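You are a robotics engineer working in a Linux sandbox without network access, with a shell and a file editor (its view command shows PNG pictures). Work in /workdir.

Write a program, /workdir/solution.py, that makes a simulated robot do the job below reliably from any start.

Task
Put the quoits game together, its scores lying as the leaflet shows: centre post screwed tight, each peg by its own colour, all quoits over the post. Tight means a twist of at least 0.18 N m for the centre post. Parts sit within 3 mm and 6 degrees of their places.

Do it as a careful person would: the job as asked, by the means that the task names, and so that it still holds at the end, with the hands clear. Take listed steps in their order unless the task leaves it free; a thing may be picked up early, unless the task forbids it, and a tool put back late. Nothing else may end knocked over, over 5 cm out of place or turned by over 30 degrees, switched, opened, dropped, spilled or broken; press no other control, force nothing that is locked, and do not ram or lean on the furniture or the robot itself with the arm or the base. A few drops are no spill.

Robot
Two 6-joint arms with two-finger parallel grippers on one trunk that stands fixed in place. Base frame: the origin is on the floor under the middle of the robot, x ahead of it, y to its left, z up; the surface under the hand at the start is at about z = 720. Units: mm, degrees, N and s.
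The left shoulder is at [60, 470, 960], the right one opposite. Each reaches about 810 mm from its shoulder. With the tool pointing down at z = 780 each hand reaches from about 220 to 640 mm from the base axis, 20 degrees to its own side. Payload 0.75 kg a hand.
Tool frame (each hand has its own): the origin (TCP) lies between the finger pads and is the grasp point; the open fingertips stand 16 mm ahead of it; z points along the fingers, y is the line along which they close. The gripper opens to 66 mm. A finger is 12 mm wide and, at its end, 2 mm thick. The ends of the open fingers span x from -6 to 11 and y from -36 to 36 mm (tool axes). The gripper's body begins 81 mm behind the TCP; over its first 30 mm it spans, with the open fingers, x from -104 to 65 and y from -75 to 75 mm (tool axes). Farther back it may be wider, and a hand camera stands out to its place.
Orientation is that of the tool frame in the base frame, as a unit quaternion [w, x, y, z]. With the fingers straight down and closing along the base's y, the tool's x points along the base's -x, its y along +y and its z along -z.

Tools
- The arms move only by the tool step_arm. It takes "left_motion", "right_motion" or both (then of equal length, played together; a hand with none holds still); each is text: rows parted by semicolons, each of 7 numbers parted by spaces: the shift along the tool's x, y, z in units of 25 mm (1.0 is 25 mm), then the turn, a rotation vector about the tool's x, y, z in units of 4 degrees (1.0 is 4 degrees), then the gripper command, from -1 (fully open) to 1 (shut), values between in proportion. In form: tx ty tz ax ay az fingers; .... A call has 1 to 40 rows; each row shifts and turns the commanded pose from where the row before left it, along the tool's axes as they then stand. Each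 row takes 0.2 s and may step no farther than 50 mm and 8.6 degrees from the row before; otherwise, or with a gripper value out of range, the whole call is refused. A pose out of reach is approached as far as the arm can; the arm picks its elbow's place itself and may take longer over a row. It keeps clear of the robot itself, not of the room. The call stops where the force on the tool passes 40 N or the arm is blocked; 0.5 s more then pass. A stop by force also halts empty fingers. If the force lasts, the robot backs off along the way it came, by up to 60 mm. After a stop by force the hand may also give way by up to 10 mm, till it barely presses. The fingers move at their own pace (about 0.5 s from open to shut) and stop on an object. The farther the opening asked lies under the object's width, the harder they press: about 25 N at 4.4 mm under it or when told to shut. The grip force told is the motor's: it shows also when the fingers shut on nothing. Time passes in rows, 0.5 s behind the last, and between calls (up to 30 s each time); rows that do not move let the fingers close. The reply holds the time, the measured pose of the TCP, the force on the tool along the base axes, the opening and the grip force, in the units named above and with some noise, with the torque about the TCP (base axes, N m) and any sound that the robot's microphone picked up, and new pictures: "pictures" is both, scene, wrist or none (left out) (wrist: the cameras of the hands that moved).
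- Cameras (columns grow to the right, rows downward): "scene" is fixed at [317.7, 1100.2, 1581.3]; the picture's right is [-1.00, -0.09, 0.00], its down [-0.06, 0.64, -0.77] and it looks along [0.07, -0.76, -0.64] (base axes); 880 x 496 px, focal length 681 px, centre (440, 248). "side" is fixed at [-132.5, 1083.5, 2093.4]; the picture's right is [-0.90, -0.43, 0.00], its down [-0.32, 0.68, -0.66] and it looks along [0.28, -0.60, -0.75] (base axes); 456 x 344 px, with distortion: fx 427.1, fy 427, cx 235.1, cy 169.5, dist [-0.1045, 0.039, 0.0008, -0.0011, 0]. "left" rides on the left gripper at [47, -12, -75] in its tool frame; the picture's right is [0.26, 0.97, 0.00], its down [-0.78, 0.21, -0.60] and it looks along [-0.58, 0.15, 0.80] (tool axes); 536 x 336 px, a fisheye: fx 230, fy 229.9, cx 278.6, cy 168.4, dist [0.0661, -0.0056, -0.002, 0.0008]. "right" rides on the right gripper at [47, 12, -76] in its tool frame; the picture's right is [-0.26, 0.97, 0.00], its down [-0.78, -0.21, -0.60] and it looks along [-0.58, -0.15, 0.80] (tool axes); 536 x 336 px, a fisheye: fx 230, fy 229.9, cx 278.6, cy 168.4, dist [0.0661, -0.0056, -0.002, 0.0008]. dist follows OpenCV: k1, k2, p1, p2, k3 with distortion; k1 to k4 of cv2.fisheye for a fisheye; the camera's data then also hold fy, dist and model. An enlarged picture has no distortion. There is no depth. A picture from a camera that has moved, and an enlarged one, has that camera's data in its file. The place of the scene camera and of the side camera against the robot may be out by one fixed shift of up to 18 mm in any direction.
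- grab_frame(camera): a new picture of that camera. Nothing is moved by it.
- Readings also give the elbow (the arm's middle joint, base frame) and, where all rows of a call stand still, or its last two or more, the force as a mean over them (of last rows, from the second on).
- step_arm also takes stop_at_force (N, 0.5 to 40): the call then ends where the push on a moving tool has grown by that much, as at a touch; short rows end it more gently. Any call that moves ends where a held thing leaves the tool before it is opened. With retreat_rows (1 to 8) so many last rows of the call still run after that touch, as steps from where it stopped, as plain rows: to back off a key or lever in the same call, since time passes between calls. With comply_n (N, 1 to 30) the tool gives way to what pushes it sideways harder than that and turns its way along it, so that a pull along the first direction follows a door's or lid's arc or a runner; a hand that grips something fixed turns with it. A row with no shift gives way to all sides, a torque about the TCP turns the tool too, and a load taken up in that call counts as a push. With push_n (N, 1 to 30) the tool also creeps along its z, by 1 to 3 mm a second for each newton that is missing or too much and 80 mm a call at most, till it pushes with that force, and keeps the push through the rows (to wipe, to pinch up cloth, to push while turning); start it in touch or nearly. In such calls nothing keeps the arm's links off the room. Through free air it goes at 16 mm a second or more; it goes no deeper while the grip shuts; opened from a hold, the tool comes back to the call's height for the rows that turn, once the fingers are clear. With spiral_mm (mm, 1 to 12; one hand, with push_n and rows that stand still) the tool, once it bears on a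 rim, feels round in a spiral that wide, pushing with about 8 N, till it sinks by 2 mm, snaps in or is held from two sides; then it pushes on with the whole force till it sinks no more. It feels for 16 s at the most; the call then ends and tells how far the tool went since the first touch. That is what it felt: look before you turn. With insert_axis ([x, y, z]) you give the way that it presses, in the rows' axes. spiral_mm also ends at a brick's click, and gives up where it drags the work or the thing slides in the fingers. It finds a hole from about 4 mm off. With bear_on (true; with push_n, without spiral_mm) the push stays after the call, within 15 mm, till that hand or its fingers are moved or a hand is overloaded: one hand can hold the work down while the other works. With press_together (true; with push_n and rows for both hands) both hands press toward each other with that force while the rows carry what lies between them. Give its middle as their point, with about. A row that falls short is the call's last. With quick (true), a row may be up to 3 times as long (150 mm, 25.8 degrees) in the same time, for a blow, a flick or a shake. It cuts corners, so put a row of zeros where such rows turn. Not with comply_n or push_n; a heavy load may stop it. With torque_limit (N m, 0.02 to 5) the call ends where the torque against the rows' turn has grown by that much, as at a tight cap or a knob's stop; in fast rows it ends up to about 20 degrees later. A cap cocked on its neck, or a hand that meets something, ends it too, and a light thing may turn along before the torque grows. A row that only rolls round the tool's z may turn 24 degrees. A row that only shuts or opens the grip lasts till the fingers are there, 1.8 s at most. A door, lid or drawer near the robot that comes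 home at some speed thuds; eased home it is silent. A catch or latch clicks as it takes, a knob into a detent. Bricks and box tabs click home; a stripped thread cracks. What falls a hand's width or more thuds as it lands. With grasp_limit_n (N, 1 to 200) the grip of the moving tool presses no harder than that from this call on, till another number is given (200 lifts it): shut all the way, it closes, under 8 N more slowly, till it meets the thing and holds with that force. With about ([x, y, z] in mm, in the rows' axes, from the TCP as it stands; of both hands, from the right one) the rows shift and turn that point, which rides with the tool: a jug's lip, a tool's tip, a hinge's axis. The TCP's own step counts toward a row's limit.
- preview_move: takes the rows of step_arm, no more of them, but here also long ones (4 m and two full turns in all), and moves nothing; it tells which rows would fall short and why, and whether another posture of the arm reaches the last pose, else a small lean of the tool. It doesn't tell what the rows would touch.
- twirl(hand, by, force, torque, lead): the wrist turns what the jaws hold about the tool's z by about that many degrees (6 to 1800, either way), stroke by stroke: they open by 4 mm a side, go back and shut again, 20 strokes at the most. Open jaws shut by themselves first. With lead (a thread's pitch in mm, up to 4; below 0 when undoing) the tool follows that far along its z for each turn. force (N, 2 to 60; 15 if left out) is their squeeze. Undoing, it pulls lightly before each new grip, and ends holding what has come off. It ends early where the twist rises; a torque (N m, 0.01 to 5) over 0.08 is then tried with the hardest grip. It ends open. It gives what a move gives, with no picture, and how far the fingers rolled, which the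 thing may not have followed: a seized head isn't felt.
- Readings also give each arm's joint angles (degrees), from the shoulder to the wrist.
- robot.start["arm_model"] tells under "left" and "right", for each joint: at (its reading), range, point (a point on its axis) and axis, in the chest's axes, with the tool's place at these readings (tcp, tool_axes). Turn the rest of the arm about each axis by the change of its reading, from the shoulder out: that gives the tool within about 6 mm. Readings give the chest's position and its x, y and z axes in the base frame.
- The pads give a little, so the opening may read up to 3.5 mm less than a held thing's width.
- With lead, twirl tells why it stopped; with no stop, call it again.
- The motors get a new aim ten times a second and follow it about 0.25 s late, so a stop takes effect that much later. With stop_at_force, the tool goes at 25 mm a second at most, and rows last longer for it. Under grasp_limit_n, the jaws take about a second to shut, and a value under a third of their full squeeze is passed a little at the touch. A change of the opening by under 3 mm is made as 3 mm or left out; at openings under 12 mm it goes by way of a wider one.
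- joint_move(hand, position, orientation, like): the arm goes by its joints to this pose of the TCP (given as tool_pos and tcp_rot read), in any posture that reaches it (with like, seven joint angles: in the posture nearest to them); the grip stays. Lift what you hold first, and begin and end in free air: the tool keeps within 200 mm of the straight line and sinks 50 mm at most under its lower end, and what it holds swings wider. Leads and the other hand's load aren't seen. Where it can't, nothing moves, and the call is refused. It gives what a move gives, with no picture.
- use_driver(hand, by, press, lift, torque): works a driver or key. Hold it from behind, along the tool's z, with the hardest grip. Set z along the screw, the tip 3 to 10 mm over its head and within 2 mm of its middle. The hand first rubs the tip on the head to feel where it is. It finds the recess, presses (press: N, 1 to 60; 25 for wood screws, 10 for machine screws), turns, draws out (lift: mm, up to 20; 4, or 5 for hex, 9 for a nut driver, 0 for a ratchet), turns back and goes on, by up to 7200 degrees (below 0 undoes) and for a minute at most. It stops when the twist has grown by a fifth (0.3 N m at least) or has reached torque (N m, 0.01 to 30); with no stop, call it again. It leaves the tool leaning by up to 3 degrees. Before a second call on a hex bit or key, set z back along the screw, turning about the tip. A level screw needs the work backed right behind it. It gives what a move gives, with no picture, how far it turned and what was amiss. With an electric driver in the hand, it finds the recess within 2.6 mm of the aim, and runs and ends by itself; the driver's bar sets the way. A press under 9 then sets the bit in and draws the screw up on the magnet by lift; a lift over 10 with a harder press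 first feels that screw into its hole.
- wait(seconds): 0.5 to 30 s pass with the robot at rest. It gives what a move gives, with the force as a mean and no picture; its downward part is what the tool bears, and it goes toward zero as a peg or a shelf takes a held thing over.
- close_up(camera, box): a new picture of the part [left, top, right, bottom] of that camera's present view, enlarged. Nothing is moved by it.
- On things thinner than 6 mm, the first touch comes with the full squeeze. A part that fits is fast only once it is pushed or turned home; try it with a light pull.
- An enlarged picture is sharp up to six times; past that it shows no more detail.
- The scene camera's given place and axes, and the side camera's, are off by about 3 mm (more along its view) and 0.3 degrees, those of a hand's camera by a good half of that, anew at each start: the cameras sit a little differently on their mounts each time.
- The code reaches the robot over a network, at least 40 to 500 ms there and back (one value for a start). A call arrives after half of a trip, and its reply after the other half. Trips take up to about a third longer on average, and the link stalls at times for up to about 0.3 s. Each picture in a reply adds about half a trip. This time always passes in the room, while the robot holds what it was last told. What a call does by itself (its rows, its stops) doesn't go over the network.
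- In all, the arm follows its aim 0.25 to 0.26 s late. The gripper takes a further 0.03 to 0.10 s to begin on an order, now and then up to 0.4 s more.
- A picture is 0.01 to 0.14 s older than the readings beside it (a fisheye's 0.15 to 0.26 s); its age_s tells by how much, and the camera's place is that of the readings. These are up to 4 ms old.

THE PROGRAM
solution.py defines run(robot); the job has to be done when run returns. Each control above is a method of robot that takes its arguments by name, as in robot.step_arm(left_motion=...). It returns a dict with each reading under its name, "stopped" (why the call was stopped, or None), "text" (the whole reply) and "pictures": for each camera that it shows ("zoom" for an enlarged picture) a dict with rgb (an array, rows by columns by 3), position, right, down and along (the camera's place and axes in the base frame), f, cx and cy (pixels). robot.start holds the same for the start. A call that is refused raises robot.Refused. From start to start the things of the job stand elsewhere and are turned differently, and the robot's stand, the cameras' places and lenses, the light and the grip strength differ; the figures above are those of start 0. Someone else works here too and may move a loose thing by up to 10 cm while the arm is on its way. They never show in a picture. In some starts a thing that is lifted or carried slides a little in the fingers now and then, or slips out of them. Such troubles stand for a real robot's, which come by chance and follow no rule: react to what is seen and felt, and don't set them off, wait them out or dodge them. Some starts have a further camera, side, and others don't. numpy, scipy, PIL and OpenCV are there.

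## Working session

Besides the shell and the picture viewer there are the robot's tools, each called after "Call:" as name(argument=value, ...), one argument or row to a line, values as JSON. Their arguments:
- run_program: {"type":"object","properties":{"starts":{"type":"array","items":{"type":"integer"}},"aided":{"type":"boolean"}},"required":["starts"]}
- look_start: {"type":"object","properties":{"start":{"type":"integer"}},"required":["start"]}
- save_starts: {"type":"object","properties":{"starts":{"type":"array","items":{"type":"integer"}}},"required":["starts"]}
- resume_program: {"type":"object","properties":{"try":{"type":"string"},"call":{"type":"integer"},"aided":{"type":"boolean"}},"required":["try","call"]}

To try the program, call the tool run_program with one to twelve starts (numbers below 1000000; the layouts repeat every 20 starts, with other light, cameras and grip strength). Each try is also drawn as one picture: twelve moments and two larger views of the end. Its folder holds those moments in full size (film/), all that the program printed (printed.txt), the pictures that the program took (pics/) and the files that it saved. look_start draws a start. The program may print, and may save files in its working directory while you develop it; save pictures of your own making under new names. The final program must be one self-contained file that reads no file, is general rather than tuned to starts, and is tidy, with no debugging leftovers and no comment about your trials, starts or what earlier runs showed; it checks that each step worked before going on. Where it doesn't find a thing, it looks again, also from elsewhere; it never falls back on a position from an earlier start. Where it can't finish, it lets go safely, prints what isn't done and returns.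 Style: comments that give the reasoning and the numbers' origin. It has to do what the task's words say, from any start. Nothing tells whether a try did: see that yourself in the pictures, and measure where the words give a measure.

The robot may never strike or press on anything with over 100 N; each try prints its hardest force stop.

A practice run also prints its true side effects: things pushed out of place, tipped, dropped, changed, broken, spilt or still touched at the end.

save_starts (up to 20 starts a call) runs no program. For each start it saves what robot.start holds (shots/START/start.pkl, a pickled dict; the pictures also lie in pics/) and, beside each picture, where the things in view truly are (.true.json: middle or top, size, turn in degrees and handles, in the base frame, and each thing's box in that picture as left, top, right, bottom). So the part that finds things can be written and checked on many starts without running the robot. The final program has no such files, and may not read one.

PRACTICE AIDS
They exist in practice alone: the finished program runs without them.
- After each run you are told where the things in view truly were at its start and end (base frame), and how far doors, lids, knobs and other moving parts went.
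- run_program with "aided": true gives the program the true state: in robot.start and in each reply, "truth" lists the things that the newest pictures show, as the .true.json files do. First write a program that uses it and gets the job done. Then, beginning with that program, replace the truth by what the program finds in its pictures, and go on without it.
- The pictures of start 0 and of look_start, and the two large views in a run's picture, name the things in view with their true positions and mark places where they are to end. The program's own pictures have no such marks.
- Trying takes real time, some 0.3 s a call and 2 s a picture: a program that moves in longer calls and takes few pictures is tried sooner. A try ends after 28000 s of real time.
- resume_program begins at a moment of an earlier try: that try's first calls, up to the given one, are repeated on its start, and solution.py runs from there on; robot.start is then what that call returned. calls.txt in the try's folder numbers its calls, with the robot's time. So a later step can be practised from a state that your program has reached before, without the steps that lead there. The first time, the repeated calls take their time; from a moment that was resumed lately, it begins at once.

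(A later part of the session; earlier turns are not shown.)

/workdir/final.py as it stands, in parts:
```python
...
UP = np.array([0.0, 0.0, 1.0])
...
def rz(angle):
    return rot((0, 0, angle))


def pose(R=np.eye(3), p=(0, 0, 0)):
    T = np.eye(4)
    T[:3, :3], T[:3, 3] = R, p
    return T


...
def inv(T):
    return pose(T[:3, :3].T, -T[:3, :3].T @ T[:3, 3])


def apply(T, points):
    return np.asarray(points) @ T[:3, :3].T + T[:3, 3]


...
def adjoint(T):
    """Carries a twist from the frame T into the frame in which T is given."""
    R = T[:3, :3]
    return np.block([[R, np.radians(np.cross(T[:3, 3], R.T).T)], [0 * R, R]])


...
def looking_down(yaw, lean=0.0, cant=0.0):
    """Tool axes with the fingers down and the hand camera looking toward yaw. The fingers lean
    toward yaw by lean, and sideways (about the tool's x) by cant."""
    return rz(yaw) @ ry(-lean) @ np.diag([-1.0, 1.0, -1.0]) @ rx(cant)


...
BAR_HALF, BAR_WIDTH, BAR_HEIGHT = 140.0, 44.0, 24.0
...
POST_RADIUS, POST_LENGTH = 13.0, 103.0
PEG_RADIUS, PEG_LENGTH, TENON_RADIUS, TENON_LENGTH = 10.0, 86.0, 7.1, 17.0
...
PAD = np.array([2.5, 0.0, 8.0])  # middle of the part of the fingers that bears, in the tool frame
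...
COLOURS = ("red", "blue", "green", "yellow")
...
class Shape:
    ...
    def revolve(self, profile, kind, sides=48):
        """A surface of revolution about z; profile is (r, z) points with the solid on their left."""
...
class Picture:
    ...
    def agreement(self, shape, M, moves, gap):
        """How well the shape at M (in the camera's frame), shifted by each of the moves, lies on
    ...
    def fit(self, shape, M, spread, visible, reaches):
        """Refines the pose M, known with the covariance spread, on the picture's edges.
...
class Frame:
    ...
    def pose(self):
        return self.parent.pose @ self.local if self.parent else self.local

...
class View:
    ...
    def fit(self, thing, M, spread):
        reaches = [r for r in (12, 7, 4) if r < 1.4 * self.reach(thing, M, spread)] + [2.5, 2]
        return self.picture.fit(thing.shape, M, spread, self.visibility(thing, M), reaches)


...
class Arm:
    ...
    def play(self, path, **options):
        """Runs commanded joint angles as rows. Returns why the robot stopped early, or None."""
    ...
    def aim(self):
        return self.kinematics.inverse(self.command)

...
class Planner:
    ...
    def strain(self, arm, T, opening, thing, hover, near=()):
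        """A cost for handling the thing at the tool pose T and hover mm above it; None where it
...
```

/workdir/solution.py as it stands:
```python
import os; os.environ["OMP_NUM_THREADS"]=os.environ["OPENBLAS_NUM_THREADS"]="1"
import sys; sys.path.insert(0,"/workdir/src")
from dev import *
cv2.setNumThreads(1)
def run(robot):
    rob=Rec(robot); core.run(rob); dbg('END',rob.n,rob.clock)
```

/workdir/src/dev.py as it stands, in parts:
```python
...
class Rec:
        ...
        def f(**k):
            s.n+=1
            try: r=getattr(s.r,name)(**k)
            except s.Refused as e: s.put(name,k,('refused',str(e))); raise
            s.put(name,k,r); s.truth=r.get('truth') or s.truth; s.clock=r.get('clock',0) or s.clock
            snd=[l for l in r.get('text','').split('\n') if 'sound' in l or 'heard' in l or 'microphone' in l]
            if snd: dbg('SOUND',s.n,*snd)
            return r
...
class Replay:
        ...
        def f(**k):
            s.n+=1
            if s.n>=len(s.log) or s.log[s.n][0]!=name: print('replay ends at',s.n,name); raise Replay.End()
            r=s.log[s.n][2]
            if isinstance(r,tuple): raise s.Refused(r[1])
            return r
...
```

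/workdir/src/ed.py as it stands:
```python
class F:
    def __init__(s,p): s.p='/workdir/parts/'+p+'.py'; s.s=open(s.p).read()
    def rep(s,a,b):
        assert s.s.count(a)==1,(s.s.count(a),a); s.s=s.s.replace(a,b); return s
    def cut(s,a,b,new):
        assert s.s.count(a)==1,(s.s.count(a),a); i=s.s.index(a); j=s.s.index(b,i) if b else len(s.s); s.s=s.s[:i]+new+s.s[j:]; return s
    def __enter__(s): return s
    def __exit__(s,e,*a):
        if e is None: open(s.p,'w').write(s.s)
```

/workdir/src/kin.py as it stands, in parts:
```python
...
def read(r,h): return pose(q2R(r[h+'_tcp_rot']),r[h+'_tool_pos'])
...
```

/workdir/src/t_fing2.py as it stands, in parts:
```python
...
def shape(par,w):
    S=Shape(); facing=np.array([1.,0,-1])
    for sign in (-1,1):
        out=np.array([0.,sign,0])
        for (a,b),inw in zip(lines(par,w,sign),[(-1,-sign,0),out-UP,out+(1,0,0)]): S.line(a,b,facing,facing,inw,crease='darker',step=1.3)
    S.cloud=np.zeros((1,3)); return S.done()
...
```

```bash
cd /workdir && cat parts/p4_world.py
```

```text
# ---------------------------------------------------------------------------------------------
# What is where. The joint readings are off by degrees and the parts fit within a millimetre, so
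# one Kalman filter estimates the arms' errors, the cameras' mounts and all things' poses from the
# hand cameras' pictures. Hand and target are then known relative to each other.
# ---------------------------------------------------------------------------------------------

TABLE_HEIGHT = 720.0
# Standard deviations (x, y, z, then turns about them) of a pose ...
ANYWHERE = (40, 40, 0.3, 0.2, 0.2, 20)        # ... that lies flat on the table
FALLEN = (40, 40, 10, 10, 10, 20)             # ... that fell, perhaps onto something
NUDGED = (3, 3, 0.3, 0.2, 0.2, 2)             # ... that was just set down or worked on
SEATED = (0.5, 0.5, 4, 2, 2, 1)               # ... that is in its seat, but perhaps not home
IN_HAND = (1.5, 0.4, 1.5, 1.0, 3.0, 1.0)      # ... in the fingers, which fix y and the turns about x and z
PICTURE_FLOOR = (0.15, 0.15, 0.2, 0.1, 0.1, 0.06)  # ... from the best picture, as shapes are inexact
GATE = 45.0  # chi-square, 6 degrees of freedom: beyond this a thing is taken to have moved
# Share of its edges that must fit to confirm a thing where it is expected, to find it elsewhere,
# and to leave no doubt. A wrong match (a peg on a label, a bar slid along itself) gets up to three quarters.
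CONFIRMED, FOUND, CLEAN = 0.6, 0.82, 0.92


class Filter:
    def __init__(self):
        self.x, self.P = np.zeros(0), np.zeros((0, 0))

    def claim(self, sigmas):
        """Adds unknowns and returns their slice."""
        slot = slice(len(self.x), len(self.x) + len(sigmas))
        self.x, self.P = np.pad(self.x, (0, len(sigmas))), np.pad(self.P, (0, len(sigmas)))
        self.P[slot, slot] = np.diag(np.square(sigmas))
        return slot

    def carry(self, slot, J):
        """The slot's new errors are J times all the old errors."""
        F = np.eye(len(self.x))
        F[slot] = J
        self.P = F @ self.P @ F.T

    def update(self, measure, noise):
        """Iterated update; measure() gives a residual and its Jacobian. False if it fails the gate."""
        before = self.x
        for _ in range(3):
            residual, A = measure()
            innovation = A @ (self.x - before) - residual
            weights = np.linalg.inv(A @ self.P @ A.T + noise)
            gain = self.P @ A.T @ weights
            self.x = before + gain @ innovation
        if innovation @ weights @ innovation > GATE:
            self.x = before
            return False
        keep = np.eye(len(before)) - gain @ A
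        self.P = keep @ self.P @ keep.T + gain @ noise @ gain.T
        return True


class Frame:
    """A pose relative to a parent frame, with six unknowns of the filter for its error."""

    name, misses = "table", 0

    def __init__(self, kalman, parent, local, sigmas):
        self.kalman, self.parent, self.nominal, self.slot = kalman, parent, local, kalman.claim(sigmas)

    @property
    def local(self):
        return self.nominal @ twist(self.kalman.x[self.slot])

    @property
    def pose(self):
        return self.parent.pose @ self.local if self.parent else self.local

    def jacobian(self):
        """The twist of this frame for each of the filter's unknowns."""
        J = adjoint(inv(self.local)) @ self.parent.jacobian() if self.parent else np.zeros((6, len(self.kalman.x)))
        J[:, self.slot] += np.eye(6)
        return J

    def seen_from(self, other):
        """This frame's pose in the other, and the Jacobian of that."""
        M = inv(other.pose) @ self.pose
        return M, self.jacobian() - adjoint(inv(M)) @ other.jacobian()


class Tool:
    """A hand's true tool frame: the read joint angles, plus fixed offsets, plus a part that
    changes with posture (sag, play in the gears) and is forgotten over about 40 degrees."""

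    OFFSETS = np.array([2.0, 1.5, 1.5, 3.0, 3.0, 5.0])
    WANDER = np.array([0.12, 0.15, 0.15, 0.3, 0.25, 0.3])

    def __init__(self, kalman, kinematics, read):
        self.kalman, self.kinematics, self.q = kalman, kinematics, kinematics.inverse(read)
        self.offsets, self.wander = kalman.claim(self.OFFSETS), kalman.claim(self.WANDER)

    @property
    def error(self):
        return self.kalman.x[self.offsets] + self.kalman.x[self.wander]

    @property
    def pose(self):
        return self.kinematics.forward(self.q + self.error)

    def jacobian(self):
        back, J = inv(self.pose), np.zeros((6, len(self.kalman.x)))
        columns = [untwist(back @ self.kinematics.forward(self.q + self.error + 0.01 * e)) / 0.01 for e in np.eye(6)]
        J[:, self.offsets] = J[:, self.wander] = np.transpose(columns)
        return J

    def moved(self, read):
        q = self.kinematics.inverse(read)
        kept = np.exp(-np.linalg.norm(q - self.q) / 40)
        self.q, kalman = q, self.kalman
        kalman.x[self.wander] *= kept
        kalman.carry(self.wander, kept * np.eye(len(kalman.x))[self.wander])
        kalman.P[self.wander, self.wander] += np.diag((1 - kept ** 2) * self.WANDER ** 2)

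    def strained(self):
        """Pressing takes up the play in the gears, which the readings don't show."""
        self.kalman.P[self.wander, self.wander] += np.diag(4 * self.WANDER ** 2)


class Thing(Frame):
    """stances are the poses in which it can rest on the table, at x = y = 0. sprawls are the tilts
    and heights at which a fall may leave it besides: on a bar, or leaning on an edge or in a hole."""

    def __init__(self, kalman, name, shape, stances, sprawls=()):
        super().__init__(kalman, None, np.eye(4), np.zeros(6))
        self.name, self.shape, self.stances = name, shape, stances
        self.sprawls = [pose(ry(tilt), height * UP) for tilt, height in sprawls]
        self.wooden = KINDS.index("wood") in shape.samples[:, 18]
        self.seen = None     # the last view that showed it
        self.misses = 0      # pictures in a row that should have shown it here and didn't
        self.fallen = False

    @property
    def known(self):
        return self.parent is not None

    @property
    def missing(self):
        return not self.known or self.misses > 0

    @property
    def whereabouts(self):
        return FALLEN if self.fallen else ANYWHERE

    def lineage(self):
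        return [self] + (self.parent.lineage() if isinstance(self.parent, Thing) else [])

    def upright(self):
        return self.shape.round and self.pose[2, 2] > 0.7

    def slipped(self):
        """Poses in the tool frame that it may have come to by sliding and swinging in the fingers."""
        pivot, local, slides = shift(*PAD), self.local, [(0, 0), (0, 6), (0, -6), (0, 12), (6, 0), (-6, 0)]
        if not self.shape.round:  # the fingers roll a bar square to them, even if they took it askew
            local = pivot @ pose(turn_onto(local[:3, 1], local[:3, 1] * (0, 1, 0))) @ inv(pivot) @ local
            local[1, 3] = 0
        elif not self.wooden:  # a pin stays in the fingers till its end has passed
            slides += [(0, z) for z in (20, 28, 36, 44)]
        return [pivot @ pose(ry(swing), (x, 0, z)) @ inv(pivot) @ local
                for swing in range(-24, 25, 6) for x, z in slides]

    def cocked(self):
        """Poses on the cross that a peg may have stuck in."""
        plumb = self.levelled(self.local)
        tilts = [np.eye(3)] + [rot(7 * rz(way)[:, 0]) for way in range(0, 360, 60)]
        return [pose(tilt @ plumb[:3, :3], (*plumb[:2, 3], BAR_HEIGHT - depth)) for tilt in tilts for depth in (15, 8)]

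    def reversed(self, local):
        middle = shift(*self.shape.marks[0][1])
        return local @ middle @ pose(rx(180)) @ inv(middle)

    def resting(self):
        """The stance nearest to how it lies now."""
        return max(self.stances, key=lambda stance: stance[2, :3] @ self.pose[2, :3])

    def levelled(self, T):
        """The pose T, turned so that it lies level or stands plumb."""
        axis = T[:3, 2]
        lying = self.shape.round and abs(axis[2]) < 0.7
        return pose(turn_onto(axis, axis * (1, 1, 0) if lying else UP) @ T[:3, :3], T[:3, 3])

    def spread(self, sigmas, local):
        """Covariance of a twist of the pose local, from deviations along its parent's axes."""
        held = isinstance(self.parent, Tool)  # then it turns about the TCP, else about itself
        A = adjoint(inv(local) if held else pose(local[:3, :3].T)) * sigmas
        A[5] *= not self.shape.round
        return A @ A.T + 1e-6 * np.eye(6)

    def put(self, parent, local, sigmas):
        self.parent, self.nominal, self.misses = parent, local, 0
        self.kalman.x[self.slot] = 0
        self.kalman.carry(self.slot, 0)
        self.loosen(sigmas)

    def loosen(self, sigmas):
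        self.kalman.P[self.slot, self.slot] += self.spread(sigmas, self.local)


class View:
    """A picture, the frame of the camera that took it, and the things that may hide others."""

    def __init__(self, picture, camera, things):
        self.picture, self.camera, self.things = picture, camera, things

    def visibility(self, thing, M):
        """A test for points of a thing that is at about M: in the open, and hidden by no other?"""
        T, eye = self.camera.pose @ M, self.camera.pose[:3, 3]
        others = []
        for other in self.things:
            if other.known and other is not thing and not other.misses:
                # What is mounted on the thing goes wherever the thing is tried.
                place = T @ inv(thing.pose) @ other.pose if thing in other.lineage() else other.pose
                others.append((inv(place), other))

        def visible(points, pixels):
            shown = sample(self.picture.clear, pixels) > 0.9
            ends = apply(T, points)
            for back, other in others:
                # An edge is not hidden by what it rests on, but wood doesn't show before wood.
                beyond, shape = 150 if thing.wooden and other.wooden else -5, other.shape
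                start, stop = apply(back, eye), apply(back, ends + beyond * unit(ends - eye))
                near = np.linalg.norm(np.cross(unit(stop - start), shape.middle - start), axis=1) < shape.size + 2
                rows = np.flatnonzero(shown & near)
                for planes in shape.solids if len(rows) else ():
                    shown[rows] &= ~blocked(start, stop[rows], planes, 1.2)
            return shown
        return visible

    def reach(self, thing, M, spread):
        """Pixels by which spread lets the thing's edges stray (3 sigma)."""
        stray = np.sqrt(np.trace(spread[:3, :3]) + np.trace(spread[3:, 3:]) * np.radians(thing.shape.size) ** 2)
        return 2 + 3 * stray * self.picture.focal[0] / np.linalg.norm(apply(M, thing.shape.middle))

    def fit(self, thing, M, spread):
        reaches = [r for r in (12, 7, 4) if r < 1.4 * self.reach(thing, M, spread)] + [2.5, 2]
        return self.picture.fit(thing.shape, M, spread, self.visibility(thing, M), reaches)


class World:
    def __init__(self):
        self.kalman = kalman = Filter()
        self.table = Frame(kalman, None, shift(z=TABLE_HEIGHT), (0, 0, 2, 0.05, 0.05, 0))
        flat, propped = [np.eye(4)], [(0, 12), (0, BAR_HEIGHT)]
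        self.lower = Thing(kalman, "lower bar", bar_shape(True, ("red", "blue")), flat, propped)
        self.upper = Thing(kalman, "upper bar", bar_shape(False, ("yellow", "green")), flat, propped)
        self.post = Thing(kalman, "centre post", post_shape(), [pose(ry(90), POST_RADIUS * UP)],
                          [(90, POST_RADIUS + BAR_HEIGHT), (70, POST_RADIUS), (110, 45)])
        self.pegs = [Thing(kalman, colour + " peg", peg_shape(colour), [shift(z=RACK_FLOOR)],
                           [(90, PEG_RADIUS + BAR_HEIGHT), (70, TENON_RADIUS), (110, 36), (32, 20)]) for colour in COLOURS]
        self.quoits = [Thing(kalman, "quoit %d" % n, ring_shape(), [shift(z=ROPE_RADIUS)],
                             [(0, ROPE_RADIUS + BAR_HEIGHT), (22, 20)]) for n in (1, 2, 3)]
        self.rack = Thing(kalman, "rack", rack_shape(), flat)
        self.leaflet = Thing(kalman, "leaflet", leaflet_shape(), flat)
        self.kit = [self.lower, self.upper, *self.pegs, self.post, *self.quoits]
        self.things = self.kit + [self.rack, self.leaflet]

    def absorb(self, frame, camera, fit):
        """Updates the filter with a fitted pose of the frame."""
        strength, axes = np.linalg.eigh(fit.H)
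        root, axes = np.sqrt(strength[strength > 1e-4]), axes[:, strength > 1e-4]
        L = root[:, None] * axes.T

        def measure():
            M, J = frame.seen_from(camera)
            return L @ untwist(inv(fit.pose) @ M) + axes.T @ fit.g / root, L @ J
        return self.kalman.update(measure, np.eye(len(L)) + (L * np.square(PICTURE_FLOOR)) @ L.T)

    def track(self, thing, view):
        """Refines a thing that is where it should be. True if so, False if it plainly isn't there,
        None if the picture doesn't show enough of that place."""
        M, J = thing.seen_from(view.camera)
        sight = apply(thing.pose, thing.shape.middle) - view.camera.pose[:3, 3]
        if np.linalg.norm(sight) > 150 and unit(sight)[2] > -0.45:  # far off and seen edge-on
            return None
        spread = J @ self.kalman.P @ J.T + np.diag(np.square(NUDGED)) / 25
        vague = thing.parent is self.table and (thing.misses or view.reach(thing, M, spread) > 14)
        fit = view.fit(thing, M, spread)
        if fit.in_view < 24:
            return None
        if fit.quality > CLEAN and self.absorb(thing, view.camera, fit):
            return True
        rivals, sigmas = ((thing.slipped(), IN_HAND) if isinstance(thing.parent, Tool) else
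                          (thing.cocked(), SEATED) if thing in self.pegs and thing.parent is self.lower else ([], None))
        fits = [(view.fit(thing, M @ inv(thing.local) @ rival, spread + thing.spread(sigmas, rival)), rival) for rival in rivals]
        needed = CLEAN if fit.quality > CLEAN else max(FOUND, fit.quality + 0.06)
        better = [(other, rival) for other, rival in fits if other.in_view > 0.6 * fit.in_view and other.quality > needed]
        if better:
            best, rival = max(better, key=lambda pair: pair[0].quality)
            return self.relocate(thing, thing.parent, rival, 2 * np.array(sigmas), view, best)
        if fit.quality > (FOUND if vague else CONFIRMED) and self.absorb(thing, view.camera, fit):
            return True
        return False if fit.in_view > 45 or (fit.in_view > 30 and fit.quality < 0.45) else None

    def relocate(self, thing, parent, local, sigmas, view, fit):
        """Forgets where the thing was and takes it to be where it was fitted, if that can be."""
        before = thing.parent, thing.nominal, thing.misses, self.kalman.x.copy(), self.kalman.P.copy()
        thing.put(parent, local, sigmas)
        if self.absorb(thing, view.camera, fit):
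            return True
        thing.parent, thing.nominal, thing.misses, self.kalman.x, self.kalman.P = before
        return False

    def guesses(self, thing, view):
        """Resting poses, in the table's frame, that put the thing on patches of its colours."""
        picture, eye = view.picture, inv(self.table.pose) @ view.camera.pose
        grid = np.array(list(itertools.product((-6, 0, 6), (-6, 0, 6), (0,))))
        scored = []
        for (kind, mark), stance in itertools.product(thing.shape.marks, thing.stances + thing.sprawls * thing.fallen):
            upright = thing.shape.round and stance[2, 2] > 0.99
            moves = np.vstack([grid, 2 * grid, grid / 2]) if upright else grid
            for ray in picture.blobs(kind)[:12 if upright else 4] @ eye[:3, :3].T:
                if ray[2] > -0.4:  # flatter than 24 degrees: too far off for a fit
                    continue
                spot = eye[:3, 3] + ray * (apply(stance, mark)[2] - eye[2, 3]) / ray[2]
                around = spot + [rz(angle)[:, 0] * 65 for angle in range(0, 360, 15)]
                table, paper = (sample(picture.maps[KINDS.index(k)], picture.project(apply(inv(eye), around))).sum()
                                for k in ("table", "paper"))
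                if paper > 2 * table:  # a drawing on the leaflet
                    continue
                tries, gap = [], np.clip(np.linalg.norm(spot - eye[:3, 3]) / 65, 4, 6)  # 3.5 px
                for yaw in [0] if upright else range(0, 360, 12 if thing.shape.round else 4):
                    T = pose(rz(yaw)) @ stance
                    T[:3, 3] += spot - apply(T, mark)
                    scores = picture.agreement(thing.shape, inv(eye) @ T, moves @ eye[:3, :3], gap)
                    tries.append((scores.max(), shift(*moves[scores.argmax()]) @ T))
                scored.append(max(tries, key=lambda pair: pair[0]))
        return [T for score, T in sorted(scored, key=lambda pair: -pair[0]) if score > 0.3][:5]

    def search(self, thing, view):
        """Seeks a thing anywhere on the table in this picture, and moves it there if found."""
        table, J = self.table.seen_from(view.camera)
        twins = [t for t in self.quoits if thing in self.quoits and t is not thing and t.known and not t.misses]
        found = []
        for local in self.guesses(thing, view):
            lying = thing.shape.round and local[2, 2] < 0.5  # then either end may be the dome
            for option in [local] + [thing.reversed(local)] * bool(lying):
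                A = adjoint(inv(option)) @ J
                spread = A @ self.kalman.P @ A.T + thing.spread(np.minimum(thing.whereabouts, (4, 4, 6, 6, 6, 4)), option)
                fit = view.fit(thing, table @ option, spread)
                T = view.camera.pose @ fit.pose
                if (fit.in_view > 30 and fit.quality > FOUND and self.within_reach(T)
                        and all(distance(T, t.pose) > RING_RADIUS for t in twins)):
                    as_before = lying and thing.known and T[:3, 2] @ thing.pose[:3, 2] > 0.9
                    found.append(((fit.quality + 0.2 * as_before) * min(fit.in_view, 80), fit, option))
        if not found:
            return False
        _, fit, local = max(found, key=lambda entry: entry[0])
        if thing.known and not thing.shape.round and self.absorb(thing, view.camera, fit):
            return True  # it was the camera's place that was off
        return self.relocate(thing, self.table, local, thing.whereabouts, view, fit)

    def tell_ends(self, pin, view):
        """Turns a lying pin end for end if it fits better so. Only a close view from above tells:
        seen aslant, the flat end looks as round as the dome."""
        M, J = pin.seen_from(view.camera)
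        other = pin.reversed(pin.local)
        flip = inv(pin.local) @ other
        spread, A = J @ self.kalman.P @ J.T + pin.spread(NUDGED, pin.local), adjoint(inv(flip))
        same, turned_round = view.fit(pin, M, spread), view.fit(pin, M @ flip, A @ spread @ A.T)
        dbg("ENDS", same.in_view, same.quality, turned_round.in_view, turned_round.quality)
        if turned_round.quality > max(same.quality, FOUND):
            self.relocate(pin, self.table, other, pin.whereabouts, view, turned_round)

    def lose(self, thing):
        """The thing has left the fingers or its seat. It is first sought below where it was."""
        if thing in self.pegs and len(thing.stances) == 1:
            thing.stances.append(pose(ry(90), PEG_RADIUS * UP))
        below = shift(*(inv(self.table.pose) @ thing.pose)[:2, 3]) @ pose(rz(heading(thing.pose[:, 0])))
        thing.put(self.table, below @ thing.stances[0], NUDGED)
        thing.misses, thing.fallen = 1, True

    @staticmethod
    def within_reach(T):
        """Rules out like things on other tables: no arm gets farther out than this."""
        return 120 < T[0, 3] < 900 and abs(T[1, 3]) < 720

    def take_in(self, view):
        """Learns what a picture tells. Large things come first, as they best steady the camera."""
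        for thing in self.kit + [self.rack]:
            there = self.track(thing, view) if thing.known else None
            lost = not thing.known or (thing.parent is self.table and (there is False or thing.misses))
            if not there and lost and thing is not self.rack and self.search(thing, view):
                there = True
            if there:
                thing.seen, thing.misses = view, 0
            elif there is False:
                thing.misses += 1
        if self.upper.parent is self.lower and self.lower.seen is not view:  # either bar vouches for the cross
            self.lower.misses = 0 if self.upper.seen is view else max(self.lower.misses, self.upper.misses)
        for one, other in itertools.combinations(self.quoits, 2):
            if one.parent is other.parent is self.table and distance(one.pose, other.pose) < RING_RADIUS:
                other.parent = None  # the same quoit, found twice

    def fit_rack(self):
        """The rack lies centred under its row of pegs."""
        feet = np.array([peg.local[:3, 3] for peg in self.pegs]) * (1, 1, 0)
        row = np.linalg.svd(feet - feet.mean(0))[2][0]
        self.rack.put(self.table, pose(rz(heading(row)), feet.mean(0)), NUDGED)

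    def fit_leaflet(self, views):
        """Finds the leaflet, which faces the robot from behind the kit: first on a coarse grid,
        then on finer ones. views holds pairs of a picture and its camera's pose."""
        best, spans = np.array([640.0, 100.0, 0.0]), np.array([240.0, 420.0, 24.0])
        for step in (12.0, 4.0, 1.5):
            xs, ys, yaws = (np.arange(-span, span + 1e-6, size) + middle for middle, span, size
                            in zip(best, spans, (step, step, step / 3)))
            spots, middle = np.array(list(itertools.product(xs, ys, [0]))), np.array([*best[:2], 0])
            scores = np.array([sum(picture.agreement(self.leaflet.shape, inv(eye) @ self.table.pose @ pose(rz(yaw), middle),
                                                     (spots - middle) @ eye[:3, :3], step + 2) for picture, eye in views)
                               for yaw in yaws])
            turn, spot = np.unravel_index(scores.argmax(), scores.shape)
            best, spans = np.array([*spots[spot, :2], yaws[turn]]), 1.5 * np.array([step, step, step / 3])
        self.leaflet.put(self.table, pose(rz(best[2]), (*best[:2], 0)), NUDGED)
        dbg("leaflet score", scores.max() / len(views))

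    def touching(self, thing, T):
        """The things that it lies on or against when it is at T."""
        points = apply(T, thing.shape.cloud)
        return [other for other in self.things
                if other is not thing and self.clearance(points, [t for t in self.things if t is not other]) < 4]

    def clearance(self, points, ignore=()):
        """Least distance of the points from the known things, counted up to 60 mm."""
        least = 60.0
        for thing in self.things:
            if thing.known and thing not in ignore:
                near = apply(inv(thing.pose), points)
                near = near[np.linalg.norm(near - thing.shape.middle, axis=1) < thing.shape.size + least]
                for planes in thing.shape.solids if len(near) else ():
                    least = min(least, (near @ planes[:, :3].T + planes[:, 3]).max(1).min())
        return least
```

```bash
cd /workdir && cat > /tmp/e.py <<'EOF'
import sys; sys.path.insert(0,'/workdir/src')
from ed import F
with F('p2_shapes') as f:
    f.rep('''    shape.revolve([(0, 0), (POST_RADIUS, 0), (POST_RADIUS, 89.3), (10.6, 98.3), (5, POST_LENGTH), (0, POST_LENGTH)], "post")
''','''    shape.revolve([(0, 0), (POST_RADIUS, 0), (POST_RADIUS, 89.3), (10.6, 98.3), (5, POST_LENGTH),
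                   (0, POST_LENGTH)], "post")
''')
with F('p3_vision') as f:
    f.rep('''        merit = here * (here >= before) * (here > after) * (here > 5) * np.exp(-0.5 * (steps[2:-2] / (reach + 1)) ** 2)
''','''        peaks = (here >= before) & (here > after) & (here > 5)
        merit = here * peaks * np.exp(-0.5 * (steps[2:-2] / (reach + 1)) ** 2)
''')
with F('p4_world') as f:
    f.rep('''                           [(90, PEG_RADIUS + BAR_HEIGHT), (70, TENON_RADIUS), (110, 36), (32, 20)]) for colour in COLOURS]
''','''                           [(90, PEG_RADIUS + BAR_HEIGHT), (70, TENON_RADIUS), (110, 36), (32, 20)])
                     for colour in COLOURS]
''')
    f.rep('''        fits = [(view.fit(thing, M @ inv(thing.local) @ rival, spread + thing.spread(sigmas, rival)), rival) for rival in rivals]
''','''        fits = [(view.fit(thing, M @ inv(thing.local) @ rival, spread + thing.spread(sigmas, rival)), rival)
                for rival in rivals]
''')
    f.rep('''        better = [(other, rival) for other, rival in fits if other.in_view > 0.6 * fit.in_view and other.quality > needed]
''','''        better = [(other, rival) for other, rival in fits
                  if other.in_view > 0.6 * fit.in_view and other.quality > needed]
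''')
    f.rep('''                A = adjoint(inv(option)) @ J
                spread = A @ self.kalman.P @ A.T + thing.spread(np.minimum(thing.whereabouts, (4, 4, 6, 6, 6, 4)), option)
''','''                A, sigmas = adjoint(inv(option)) @ J, np.minimum(thing.whereabouts, (4, 4, 6, 6, 6, 4))
                spread = A @ self.kalman.P @ A.T + thing.spread(sigmas, option)
''')
with F('p5_arm') as f:
    f.rep('''        if (read < k.low + spare).any() or (read > k.high - spare).any() or read[4] < 15:  # a straight wrist is singular
''','''        singular = read[4] < 15  # a straight wrist
        if singular or (read < k.low + spare).any() or (read > k.high - spare).any():
''')
    f.rep('''        return self.play(list(np.linspace(self.aim, goal, int(abs(angle - self.aim[5]) / pace) + 2)[1:]) + [goal], **options)
''','''        path = np.linspace(self.aim, goal, int(abs(angle - self.aim[5]) / pace) + 2)
        return self.play([*path[1:], goal], **options)
''')
with F('p6_plan') as f:
    f.rep('''                    R = looking_down(yaw, lean)
                    tool = pose(R, apply(T, (72 if thing is world.post else 42) * UP) - R @ (PAD * (purpose != "screw", 1, 1)))
''','''                    R, height = looking_down(yaw, lean), 72 if thing is world.post else 42
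                    tool = pose(R, apply(T, height * UP) - R @ (PAD * (purpose != "screw", 1, 1)))
''')
    f.rep('''            pick = None if not spots else 0 if holder else self.strain(arm, T @ grip.tool, grip.opening, thing, 35, props)
''','''            if not spots:
                continue
            pick = 0 if holder else self.strain(arm, T @ grip.tool, grip.opening, thing, 35, props)
''')
    f.rep('''        _, labels, stats, _ = cv2.connectedComponentsWithStats(cv2.morphologyEx(patches, cv2.MORPH_CLOSE, np.ones((1, 11))))
''','''        patches = cv2.morphologyEx(patches, cv2.MORPH_CLOSE, np.ones((1, 11)))
        _, labels, stats, _ = cv2.connectedComponentsWithStats(patches)
''')
    f.rep('''        rank = np.linalg.norm((grid - near)[:, :2], axis=1) + 2 * np.maximum(out - 540, 0) + 2 * np.maximum(310 - grid[:, 0], 0)
''','''        awkward = np.maximum(out - 540, 0) + np.maximum(310 - grid[:, 0], 0)  # too far out, or by the platform
        rank = np.linalg.norm((grid - near)[:, :2], axis=1) + 2 * awkward
''')
with F('p8_job') as f:
    f.rep('''    except Setback as why:
        print("Giving up: %s." % why)
''','''    except Exception as why:  # whatever it was, the hands must still let go safely
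        print("Giving up: %s." % why)
''')
EOF
python3 /tmp/e.py && python3 src/build.py && awk 'length>120 {print FNR": "$0}' final.py
```

```text
lines 2184 longest 124 over120 2 used once: []
1013:             scores = np.array([sum(picture.agreement(self.leaflet.shape, inv(eye) @ self.table.pose @ pose(rz(yaw), middle),
1014:                                                      (spots - middle) @ eye[:3, :3], step + 2) for picture, eye in views)
```

```bash
cd /workdir && cat > /tmp/e.py <<'EOF'
import sys; sys.path.insert(0,'/workdir/src')
from ed import F
with F('p4_world') as f:
    f.rep('''            scores = np.array([sum(picture.agreement(self.leaflet.shape, inv(eye) @ self.table.pose @ pose(rz(yaw), middle),
                                                     (spots - middle) @ eye[:3, :3], step + 2) for picture, eye in views)
                               for yaw in yaws])
''','''            places, moves = [self.table.pose @ pose(rz(yaw), middle) for yaw in yaws], spots - middle
            scores = np.array([sum(picture.agreement(self.leaflet.shape, inv(eye) @ T, moves @ eye[:3, :3], step + 2)
                                   for picture, eye in views) for T in places])
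''')
EOF
python3 /tmp/e.py && python3 src/build.py && cp final.py solution.py && python3 -c "import solution; print('ok')" && python3 -m pyflakes solution.py 2>&1 | head; grep -n -i -E "start [0-9]|trial|earlier run|open\(|debug|truth" solution.py; nproc
```

```text
lines 2184 longest 120 over120 0 used once: []
ok
python3.13: No module named pyflakes
2
```

Call:
run_program(
  starts=[100,101,102,103,104,105,106,107,108,109,110,111],
)

```text
start 100: the program ran to its end; ended at 1328 s after 634 calls; force stops 0; side effects: none; picture: runs/045_start100/film.png
truly, at the start (base frame, mm): lower cross bar middle [369.0, 209.0, 739.0], turned 39.0 degrees; upper cross bar middle [477.0, -68.0, 732.0], turned 92.0 degrees; red quoit peg middle [531.0, 349.0, 772.0], turned -91.0 degrees; blue quoit peg middle [532.0, 453.0, 772.0], turned -91.0 degrees; green quoit peg middle [530.0, 297.0, 772.0], turned -91.0 degrees; yellow quoit peg middle [531.0, 401.0, 772.0], turned -91.0 degrees; rope quoit middle [300.0, -295.0, 727.0], turned -121.0 degrees; rope quoit middle [420.0, -275.0, 727.0], turned -90.0 degrees; rope quoit middle [560.0, -363.0, 727.0], turned 111.0 degrees; centre post middle [328.0, 406.0, 733.0], turned 123.0 degrees
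truly, at the end (base frame, mm): lower cross bar middle [390.0, 224.0, 739.0], turned 161.0 degrees; upper cross bar middle [390.0, 225.0, 732.0], turned -108.0 degrees; red quoit peg middle [501.0, 187.0, 770.0], turned 41.0 degrees; blue quoit peg middle [278.0, 262.0, 770.0], turned -127.0 degrees; green quoit peg middle [352.0, 113.0, 770.0], turned 144.0 degrees; yellow quoit peg middle [426.0, 337.0, 770.0], turned -34.0 degrees; rope quoit middle [391.0, 225.0, 751.0], turned -123.0 degrees; rope quoit middle [389.0, 225.0, 765.0], turned -79.0 degrees; rope quoit middle [390.0, 224.0, 779.0], turned -102.0 degrees; centre post middle [390.0, 224.0, 795.0], turned -133.0 degrees
yellow peg: the lower bar is not where it was
The post took a twist of about 0.28 N m.
The game is put together.

start 101: the program ran to its end; ended at 1672 s after 694 calls; force stops 0; side effects: none; picture: runs/045_start101/film.png
truly, at the start (base frame, mm): lower cross bar middle [373.0, 15.0, 739.0], turned -63.0 degrees; upper cross bar middle [534.0, -21.0, 732.0], turned -87.0 degrees; red quoit peg middle [462.0, 355.0, 772.0], turned -87.0 degrees; blue quoit peg middle [457.0, 459.0, 772.0], turned -87.0 degrees; green quoit peg middle [465.0, 303.0, 772.0], turned -87.0 degrees; yellow quoit peg middle [460.0, 407.0, 772.0], turned -87.0 degrees; rope quoit middle [354.0, -358.0, 727.0], turned -113.0 degrees; rope quoit middle [478.0, -234.0, 727.0], turned 104.0 degrees; rope quoit middle [656.0, -194.0, 727.0], turned 22.0 degrees; centre post middle [299.0, 205.0, 733.0], turned -168.0 degrees; leaflet middle [721.0, 145.0, 853.0], turned -86.0 degrees
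truly, at the end (base frame, mm): lower cross bar middle [407.0, 167.0, 739.0], turned -77.0 degrees; upper cross bar middle [407.0, 167.0, 732.0], turned 14.0 degrees; red quoit peg middle [380.0, 282.0, 770.0], turned 46.0 degrees; blue quoit peg middle [434.0, 53.0, 770.0], turned -148.0 degrees; green quoit peg middle [521.0, 195.0, 770.0], turned -16.0 degrees; yellow quoit peg middle [291.0, 139.0, 770.0], turned -44.0 degrees; rope quoit middle [408.0, 166.0, 751.0], turned -115.0 degrees; rope quoit middle [408.0, 168.0, 765.0], turned -93.0 degrees; rope quoit middle [406.0, 166.0, 779.0], turned 50.0 degrees; centre post middle [407.0, 167.0, 795.0], turned -105.0 degrees
upper bar: the upper bar is not where it was
upper bar: the upper bar has shifted in the fingers
upper bar: the lower bar is not where it was
The post took a twist of about 0.31 N m.
The game is put together.

start 102: the program ran to its end; ended at 458 s after 201 calls; force stops 0; side effects: qt post on the floor; picture: runs/045_start102/film.png
truly, at the start (base frame, mm): lower cross bar middle [362.0, 70.0, 739.0], turned -100.0 degrees; upper cross bar middle [583.0, 70.0, 732.0], turned -83.0 degrees; red quoit peg middle [539.0, 367.0, 772.0], turned -90.0 degrees; blue quoit peg middle [540.0, 471.0, 772.0], turned -90.0 degrees; green quoit peg middle [539.0, 315.0, 772.0], turned -90.0 degrees; yellow quoit peg middle [540.0, 419.0, 772.0], turned -90.0 degrees; rope quoit middle [319.0, -220.0, 727.0], turned 108.0 degrees; rope quoit middle [483.0, -191.0, 727.0], turned 55.0 degrees; rope quoit middle [636.0, -292.0, 727.0], turned 161.0 degrees; centre post middle [330.0, 311.0, 733.0], turned -77.0 degrees
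truly, at the end (base frame, mm): lower cross bar middle [356.0, 80.0, 739.0], turned -45.0 degrees; upper cross bar middle [356.0, 80.0, 732.0], turned 45.0 degrees; red quoit peg middle [539.0, 367.0, 772.0], turned -87.0 degrees; blue quoit peg middle [540.0, 471.0, 772.0], turned -90.0 degrees; green quoit peg middle [539.0, 315.0, 772.0], turned -90.0 degrees; yellow quoit peg middle [540.0, 419.0, 772.0], turned -90.0 degrees; rope quoit middle [319.0, -220.0, 727.0], turned 108.0 degrees; rope quoit middle [483.0, -191.0, 727.0], turned 55.0 degrees; rope quoit middle [636.0, -292.0, 727.0], turned 161.0 degrees
centre post: the left arm stopped: stopped in row 12 (left hand): the held thing left the tool; the commanded pose is now the measured one
centre post: the fingers missed the centre post
Not done: the red peg is not in place; the blue peg is not in place; the green peg is not in place; the yellow peg is not in place; the centre post is not in place; the quoit 1 is not in place; the quoit 2 is not in place; the quoit 3 is not in place.

start 103: the program ran to its end; ended at 1116 s after 568 calls; force stops 0; side effects: none; picture: runs/045_start103/film.png
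truly, at the start (base frame, mm): lower cross bar middle [519.0, 17.0, 739.0], turned 9.0 degrees; upper cross bar middle [552.0, -201.0, 732.0], turned -2.0 degrees; red quoit peg middle [531.0, 310.0, 772.0], turned -89.0 degrees; blue quoit peg middle [529.0, 414.0, 772.0], turned -89.0 degrees; green quoit peg middle [532.0, 258.0, 772.0], turned -89.0 degrees; yellow quoit peg middle [530.0, 362.0, 772.0], turned -89.0 degrees; rope quoit middle [324.0, -359.0, 727.0], turned 163.0 degrees; rope quoit middle [504.0, -323.0, 727.0], turned 147.0 degrees; rope quoit middle [692.0, -387.0, 727.0], turned -97.0 degrees; centre post middle [384.0, 137.0, 733.0], turned 51.0 degrees
truly, at the end (base frame, mm): lower cross bar middle [358.0, 84.0, 739.0], turned -48.0 degrees; upper cross bar middle [358.0, 84.0, 732.0], turned 42.0 degrees; red quoit peg middle [279.0, 172.0, 770.0], turned 29.0 degrees; blue quoit peg middle [437.0, -3.0, 770.0], turned -32.0 degrees; green quoit peg middle [445.0, 163.0, 770.0], turned 162.0 degrees; yellow quoit peg middle [271.0, 5.0, 770.0], turned -62.0 degrees; rope quoit middle [359.0, 84.0, 751.0], turned 85.0 degrees; rope quoit middle [357.0, 83.0, 765.0], turned -110.0 degrees; rope quoit middle [358.0, 85.0, 779.0], turned -55.0 degrees; centre post middle [358.0, 84.0, 795.0], turned -85.0 degrees
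yellow peg: the lower bar is not where it was
The post took a twist of about 0.32 N m.
The game is put together.

start 104: the program ran to its end; ended at 1200 s after 537 calls; force stops 0; side effects: none; picture: runs/045_start104/film.png
truly, at the start (base frame, mm): lower cross bar middle [347.0, 73.0, 739.0], turned -169.0 degrees; upper cross bar middle [354.0, -65.0, 732.0], turned 8.0 degrees; red quoit peg middle [350.0, 436.0, 772.0], turned -83.0 degrees; blue quoit peg middle [338.0, 539.0, 772.0], turned -83.0 degrees; green quoit peg middle [356.0, 384.0, 772.0], turned -83.0 degrees; yellow quoit peg middle [344.0, 487.0, 772.0], turned -83.0 degrees; rope quoit middle [225.0, -282.0, 727.0], turned -31.0 degrees; rope quoit middle [352.0, -216.0, 727.0], turned -42.0 degrees; rope quoit middle [651.0, -110.0, 727.0], turned -34.0 degrees; centre post middle [267.0, 270.0, 733.0], turned -44.0 degrees; leaflet middle [626.0, 228.0, 853.0], turned -84.0 degrees
truly, at the end (base frame, mm): lower cross bar middle [351.0, 106.0, 739.0], turned 132.0 degrees; upper cross bar middle [351.0, 106.0, 732.0], turned -137.0 degrees; red quoit peg middle [430.0, 19.0, 770.0], turned -147.0 degrees; blue quoit peg middle [272.0, 194.0, 770.0], turned 79.0 degrees; green quoit peg middle [264.0, 27.0, 770.0], turned -54.0 degrees; yellow quoit peg middle [438.0, 186.0, 770.0], turned -41.0 degrees; rope quoit middle [352.0, 104.0, 751.0], turned -153.0 degrees; rope quoit middle [352.0, 104.0, 765.0], turned -126.0 degrees; rope quoit middle [350.0, 107.0, 779.0], turned 10.0 degrees; centre post middle [351.0, 106.0, 795.0], turned -85.0 degrees
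quoit 2: the quoit 2 is not where it was
The post took a twist of about 0.31 N m.
The game is put together.

start 105: the program ran to its end; ended at 1376 s after 662 calls; force stops 0; side effects: none; picture: runs/045_start105/film.png
truly, at the start (base frame, mm): lower cross bar middle [436.0, 135.0, 739.0], turned 2.0 degrees; upper cross bar middle [241.0, -92.0, 732.0], turned -89.0 degrees; red quoit peg middle [487.0, 319.0, 772.0], turned -88.0 degrees; blue quoit peg middle [483.0, 423.0, 772.0], turned -88.0 degrees; green quoit peg middle [489.0, 267.0, 772.0], turned -88.0 degrees; yellow quoit peg middle [485.0, 371.0, 772.0], turned -88.0 degrees; rope quoit middle [397.0, -21.0, 727.0], turned 23.0 degrees; rope quoit middle [473.0, -162.0, 727.0], turned -86.0 degrees; rope quoit middle [579.0, -313.0, 727.0], turned 165.0 degrees; centre post middle [344.0, 348.0, 733.0], turned -171.0 degrees
truly, at the end (base frame, mm): lower cross bar middle [401.0, 171.0, 739.0], turned 0.0 degrees; upper cross bar middle [402.0, 171.0, 732.0], turned 90.0 degrees; red quoit peg middle [283.0, 171.0, 770.0], turned 32.0 degrees; blue quoit peg middle [519.0, 170.0, 770.0], turned 76.0 degrees; green quoit peg middle [401.0, 289.0, 770.0], turned 2.0 degrees; yellow quoit peg middle [401.0, 53.0, 770.0], turned 151.0 degrees; rope quoit middle [401.0, 169.0, 751.0], turned 128.0 degrees; rope quoit middle [401.0, 170.0, 765.0], turned -42.0 degrees; rope quoit middle [402.0, 170.0, 779.0], turned -89.0 degrees; centre post middle [401.0, 171.0, 795.0], turned -50.0 degrees
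upper bar: the upper bar has shifted in the fingers
centre post: the centre post is not where it was
The post took a twist of about 0.30 N m.
The game is put together.

start 106: the program ran to its end; ended at 1510 s after 648 calls; force stops 0; side effects: none; picture: runs/045_start106/film.png
truly, at the start (base frame, mm): lower cross bar middle [383.0, 53.0, 739.0], turned 39.0 degrees; upper cross bar middle [419.0, -133.0, 732.0], turned 23.0 degrees; red quoit peg middle [458.0, 265.0, 772.0], turned -86.0 degrees; blue quoit peg middle [452.0, 368.0, 772.0], turned -86.0 degrees; green quoit peg middle [462.0, 213.0, 772.0], turned -86.0 degrees; yellow quoit peg middle [455.0, 316.0, 772.0], turned -86.0 degrees; rope quoit middle [298.0, -322.0, 727.0], turned -102.0 degrees; rope quoit middle [435.0, -350.0, 727.0], turned -40.0 degrees; rope quoit middle [716.0, -301.0, 727.0], turned 42.0 degrees; centre post middle [357.0, 279.0, 733.0], turned 11.0 degrees
truly, at the end (base frame, mm): lower cross bar middle [373.0, 60.0, 739.0], turned 36.0 degrees; upper cross bar middle [373.0, 59.0, 732.0], turned 126.0 degrees; red quoit peg middle [278.0, -9.0, 770.0], turned 10.0 degrees; blue quoit peg middle [469.0, 129.0, 770.0], turned 39.0 degrees; green quoit peg middle [304.0, 155.0, 770.0], turned -5.0 degrees; yellow quoit peg middle [442.0, -36.0, 770.0], turned 25.0 degrees; rope quoit middle [374.0, 58.0, 751.0], turned 157.0 degrees; rope quoit middle [373.0, 60.0, 765.0], turned 100.0 degrees; rope quoit middle [371.0, 58.0, 779.0], turned 123.0 degrees; centre post middle [373.0, 60.0, 795.0], turned 95.0 degrees
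yellow peg: no arm can move the yellow peg
yellow peg: the target has got out of reach
The post took a twist of about 0.29 N m.
The game is put together.

start 107: the program ran to its end; ended at 305 s after 151 calls; force stops 0; side effects: none; picture: runs/045_start107/film.png
truly, at the start (base frame, mm): lower cross bar middle [322.0, 168.0, 739.0], turned -7.0 degrees; upper cross bar middle [372.0, -4.0, 732.0], turned 47.0 degrees; red quoit peg middle [436.0, 339.0, 772.0], turned -87.0 degrees; blue quoit peg middle [430.0, 443.0, 772.0], turned -87.0 degrees; green quoit peg middle [438.0, 287.0, 772.0], turned -87.0 degrees; yellow quoit peg middle [433.0, 391.0, 772.0], turned -87.0 degrees; rope quoit middle [254.0, -284.0, 727.0], turned 118.0 degrees; rope quoit middle [410.0, -262.0, 727.0], turned -109.0 degrees; rope quoit middle [697.0, -221.0, 727.0], turned 17.0 degrees; centre post middle [220.0, 328.0, 733.0], turned 85.0 degrees; leaflet middle [655.0, 144.0, 853.0], turned -89.0 degrees
truly, at the end (base frame, mm): lower cross bar middle [348.0, 84.0, 739.0], turned -135.0 degrees; upper cross bar middle [348.0, 84.0, 732.0], turned -45.0 degrees; red quoit peg middle [436.0, 339.0, 772.0], turned -87.0 degrees; blue quoit peg middle [430.0, 443.0, 772.0], turned -87.0 degrees; green quoit peg middle [438.0, 287.0, 772.0], turned -87.0 degrees; yellow quoit peg middle [433.0, 391.0, 772.0], turned -87.0 degrees; rope quoit middle [254.0, -284.0, 727.0], turned 118.0 degrees; rope quoit middle [410.0, -262.0, 727.0], turned -109.0 degrees; rope quoit middle [697.0, -221.0, 727.0], turned 17.0 degrees; centre post middle [204.0, 377.0, 733.0], turned 177.0 degrees
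centre post: the centre post is not where it was
centre post: the fingers missed the centre post
centre post: a move was refused: row 1 steps farther than a row can; nothing moved
Not done: the red peg is not in place; the blue peg is not in place; the green peg is not in place; the yellow peg is not in place; the centre post is not in place; the quoit 1 is not in place; the quoit 2 is not in place; the quoit 3 is not in place.

start 108: the program ran to its end; ended at 1225 s after 570 calls; force stops 0; side effects: none; picture: runs/045_start108/film.png
truly, at the start (base frame, mm): lower cross bar middle [453.0, 261.0, 739.0], turned -88.0 degrees; upper cross bar middle [492.0, -28.0, 732.0], turned -9.0 degrees; red quoit peg middle [539.0, 345.0, 772.0], turned -96.0 degrees; blue quoit peg middle [549.0, 448.0, 772.0], turned -96.0 degrees; green quoit peg middle [534.0, 293.0, 772.0], turned -96.0 degrees; yellow quoit peg middle [544.0, 396.0, 772.0], turned -96.0 degrees; rope quoit middle [282.0, -295.0, 727.0], turned -99.0 degrees; rope quoit middle [378.0, -173.0, 727.0], turned -43.0 degrees; rope quoit middle [542.0, -243.0, 727.0], turned -48.0 degrees; centre post middle [338.0, 220.0, 733.0], turned -85.0 degrees; leaflet middle [783.0, 121.0, 853.0], turned -93.0 degrees
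truly, at the end (base frame, mm): lower cross bar middle [350.0, 85.0, 739.0], turned -46.0 degrees; upper cross bar middle [351.0, 85.0, 732.0], turned 44.0 degrees; red quoit peg middle [269.0, 171.0, 770.0], turned 20.0 degrees; blue quoit peg middle [432.0, 0.0, 770.0], turned -103.0 degrees; green quoit peg middle [436.0, 167.0, 770.0], turned -36.0 degrees; yellow quoit peg middle [266.0, 4.0, 770.0], turned 130.0 degrees; rope quoit middle [351.0, 84.0, 751.0], turned 169.0 degrees; rope quoit middle [352.0, 85.0, 765.0], turned 45.0 degrees; rope quoit middle [351.0, 87.0, 779.0], turned -64.0 degrees; centre post middle [350.0, 85.0, 795.0], turned -90.0 degrees
The post took a twist of about 0.34 N m.
The game is put together.

start 109: the program ran to its end; ended at 1410 s after 638 calls; force stops 0; side effects: none; picture: runs/045_start109/film.png
truly, at the start (base frame, mm): lower cross bar middle [426.0, -50.0, 739.0], turned -57.0 degrees; upper cross bar middle [602.0, -104.0, 732.0], turned -89.0 degrees; red quoit peg middle [587.0, 251.0, 772.0], turned -96.0 degrees; blue quoit peg middle [597.0, 354.0, 772.0], turned -96.0 degrees; green quoit peg middle [582.0, 199.0, 772.0], turned -96.0 degrees; yellow quoit peg middle [592.0, 302.0, 772.0], turned -96.0 degrees; rope quoit middle [360.0, -385.0, 727.0], turned 141.0 degrees; rope quoit middle [379.0, -243.0, 727.0], turned -81.0 degrees; rope quoit middle [570.0, -350.0, 727.0], turned 105.0 degrees; centre post middle [454.0, 154.0, 733.0], turned -36.0 degrees
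truly, at the end (base frame, mm): lower cross bar middle [402.0, 242.0, 739.0], turned 45.0 degrees; upper cross bar middle [403.0, 242.0, 732.0], turned 135.0 degrees; red quoit peg middle [319.0, 159.0, 770.0], turned -142.0 degrees; blue quoit peg middle [485.0, 325.0, 770.0], turned -111.0 degrees; green quoit peg middle [319.0, 326.0, 770.0], turned 175.0 degrees; yellow quoit peg middle [486.0, 159.0, 770.0], turned 159.0 degrees; rope quoit middle [403.0, 241.0, 751.0], turned -10.0 degrees; rope quoit middle [401.0, 242.0, 765.0], turned -95.0 degrees; rope quoit middle [401.0, 242.0, 779.0], turned 135.0 degrees; centre post middle [402.0, 242.0, 795.0], turned 140.0 degrees
quoit 1: the quoit 1 is not where it was
The post took a twist of about 0.40 N m.
The game is put together.

start 110: the program ran to its end; ended at 1189 s after 568 calls; force stops 0; side effects: none; picture: runs/045_start110/film.png
truly, at the start (base frame, mm): lower cross bar middle [337.0, 77.0, 739.0], turned 88.0 degrees; upper cross bar middle [554.0, -8.0, 732.0], turned -105.0 degrees; red quoit peg middle [537.0, 264.0, 772.0], turned -92.0 degrees; blue quoit peg middle [541.0, 368.0, 772.0], turned -92.0 degrees; green quoit peg middle [535.0, 212.0, 772.0], turned -92.0 degrees; yellow quoit peg middle [539.0, 316.0, 772.0], turned -92.0 degrees; rope quoit middle [377.0, -179.0, 727.0], turned -176.0 degrees; rope quoit middle [361.0, -329.0, 727.0], turned -59.0 degrees; rope quoit middle [523.0, -261.0, 727.0], turned 87.0 degrees; centre post middle [437.0, 181.0, 733.0], turned 144.0 degrees
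truly, at the end (base frame, mm): lower cross bar middle [344.0, 106.0, 739.0], turned 133.0 degrees; upper cross bar middle [344.0, 106.0, 732.0], turned -136.0 degrees; red quoit peg middle [424.0, 20.0, 770.0], turned -140.0 degrees; blue quoit peg middle [263.0, 192.0, 770.0], turned 21.0 degrees; green quoit peg middle [259.0, 25.0, 770.0], turned 149.0 degrees; yellow quoit peg middle [429.0, 188.0, 770.0], turned 161.0 degrees; rope quoit middle [343.0, 107.0, 765.0], turned -87.0 degrees; rope quoit middle [343.0, 109.0, 751.0], turned -120.0 degrees; rope quoit middle [346.0, 106.0, 779.0], turned 176.0 degrees; centre post middle [344.0, 106.0, 795.0], turned 72.0 degrees
The post took a twist of about 0.32 N m.
The game is put together.

start 111: the program ran to its end; ended at 1032 s after 541 calls; force stops 0; side effects: none; picture: runs/045_start111/film.png
truly, at the start (base frame, mm): lower cross bar middle [436.0, -31.0, 739.0], turned -93.0 degrees; upper cross bar middle [320.0, 60.0, 732.0], turned 106.0 degrees; red quoit peg middle [559.0, 231.0, 772.0], turned -97.0 degrees; blue quoit peg middle [572.0, 334.0, 772.0], turned -97.0 degrees; green quoit peg middle [553.0, 179.0, 772.0], turned -97.0 degrees; yellow quoit peg middle [565.0, 283.0, 772.0], turned -97.0 degrees; rope quoit middle [298.0, -301.0, 727.0], turned -98.0 degrees; rope quoit middle [441.0, -379.0, 727.0], turned -49.0 degrees; rope quoit middle [552.0, -96.0, 727.0], turned -15.0 degrees; centre post middle [352.0, 264.0, 733.0], turned -53.0 degrees; leaflet middle [770.0, -100.0, 853.0], turned -106.0 degrees
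truly, at the end (base frame, mm): lower cross bar middle [365.0, 100.0, 739.0], turned 45.0 degrees; upper cross bar middle [366.0, 100.0, 732.0], turned 135.0 degrees; red quoit peg middle [281.0, 17.0, 770.0], turned -157.0 degrees; blue quoit peg middle [449.0, 183.0, 770.0], turned -127.0 degrees; green quoit peg middle [282.0, 184.0, 770.0], turned -20.0 degrees; yellow quoit peg middle [448.0, 16.0, 770.0], turned -171.0 degrees; rope quoit middle [365.0, 99.0, 751.0], turned 37.0 degrees; rope quoit middle [367.0, 97.0, 765.0], turned 87.0 degrees; rope quoit middle [366.0, 100.0, 779.0], turned 31.0 degrees; centre post middle [365.0, 100.0, 795.0], turned -83.0 degrees
The post took a twist of about 0.28 N m.
The game is put together.
```

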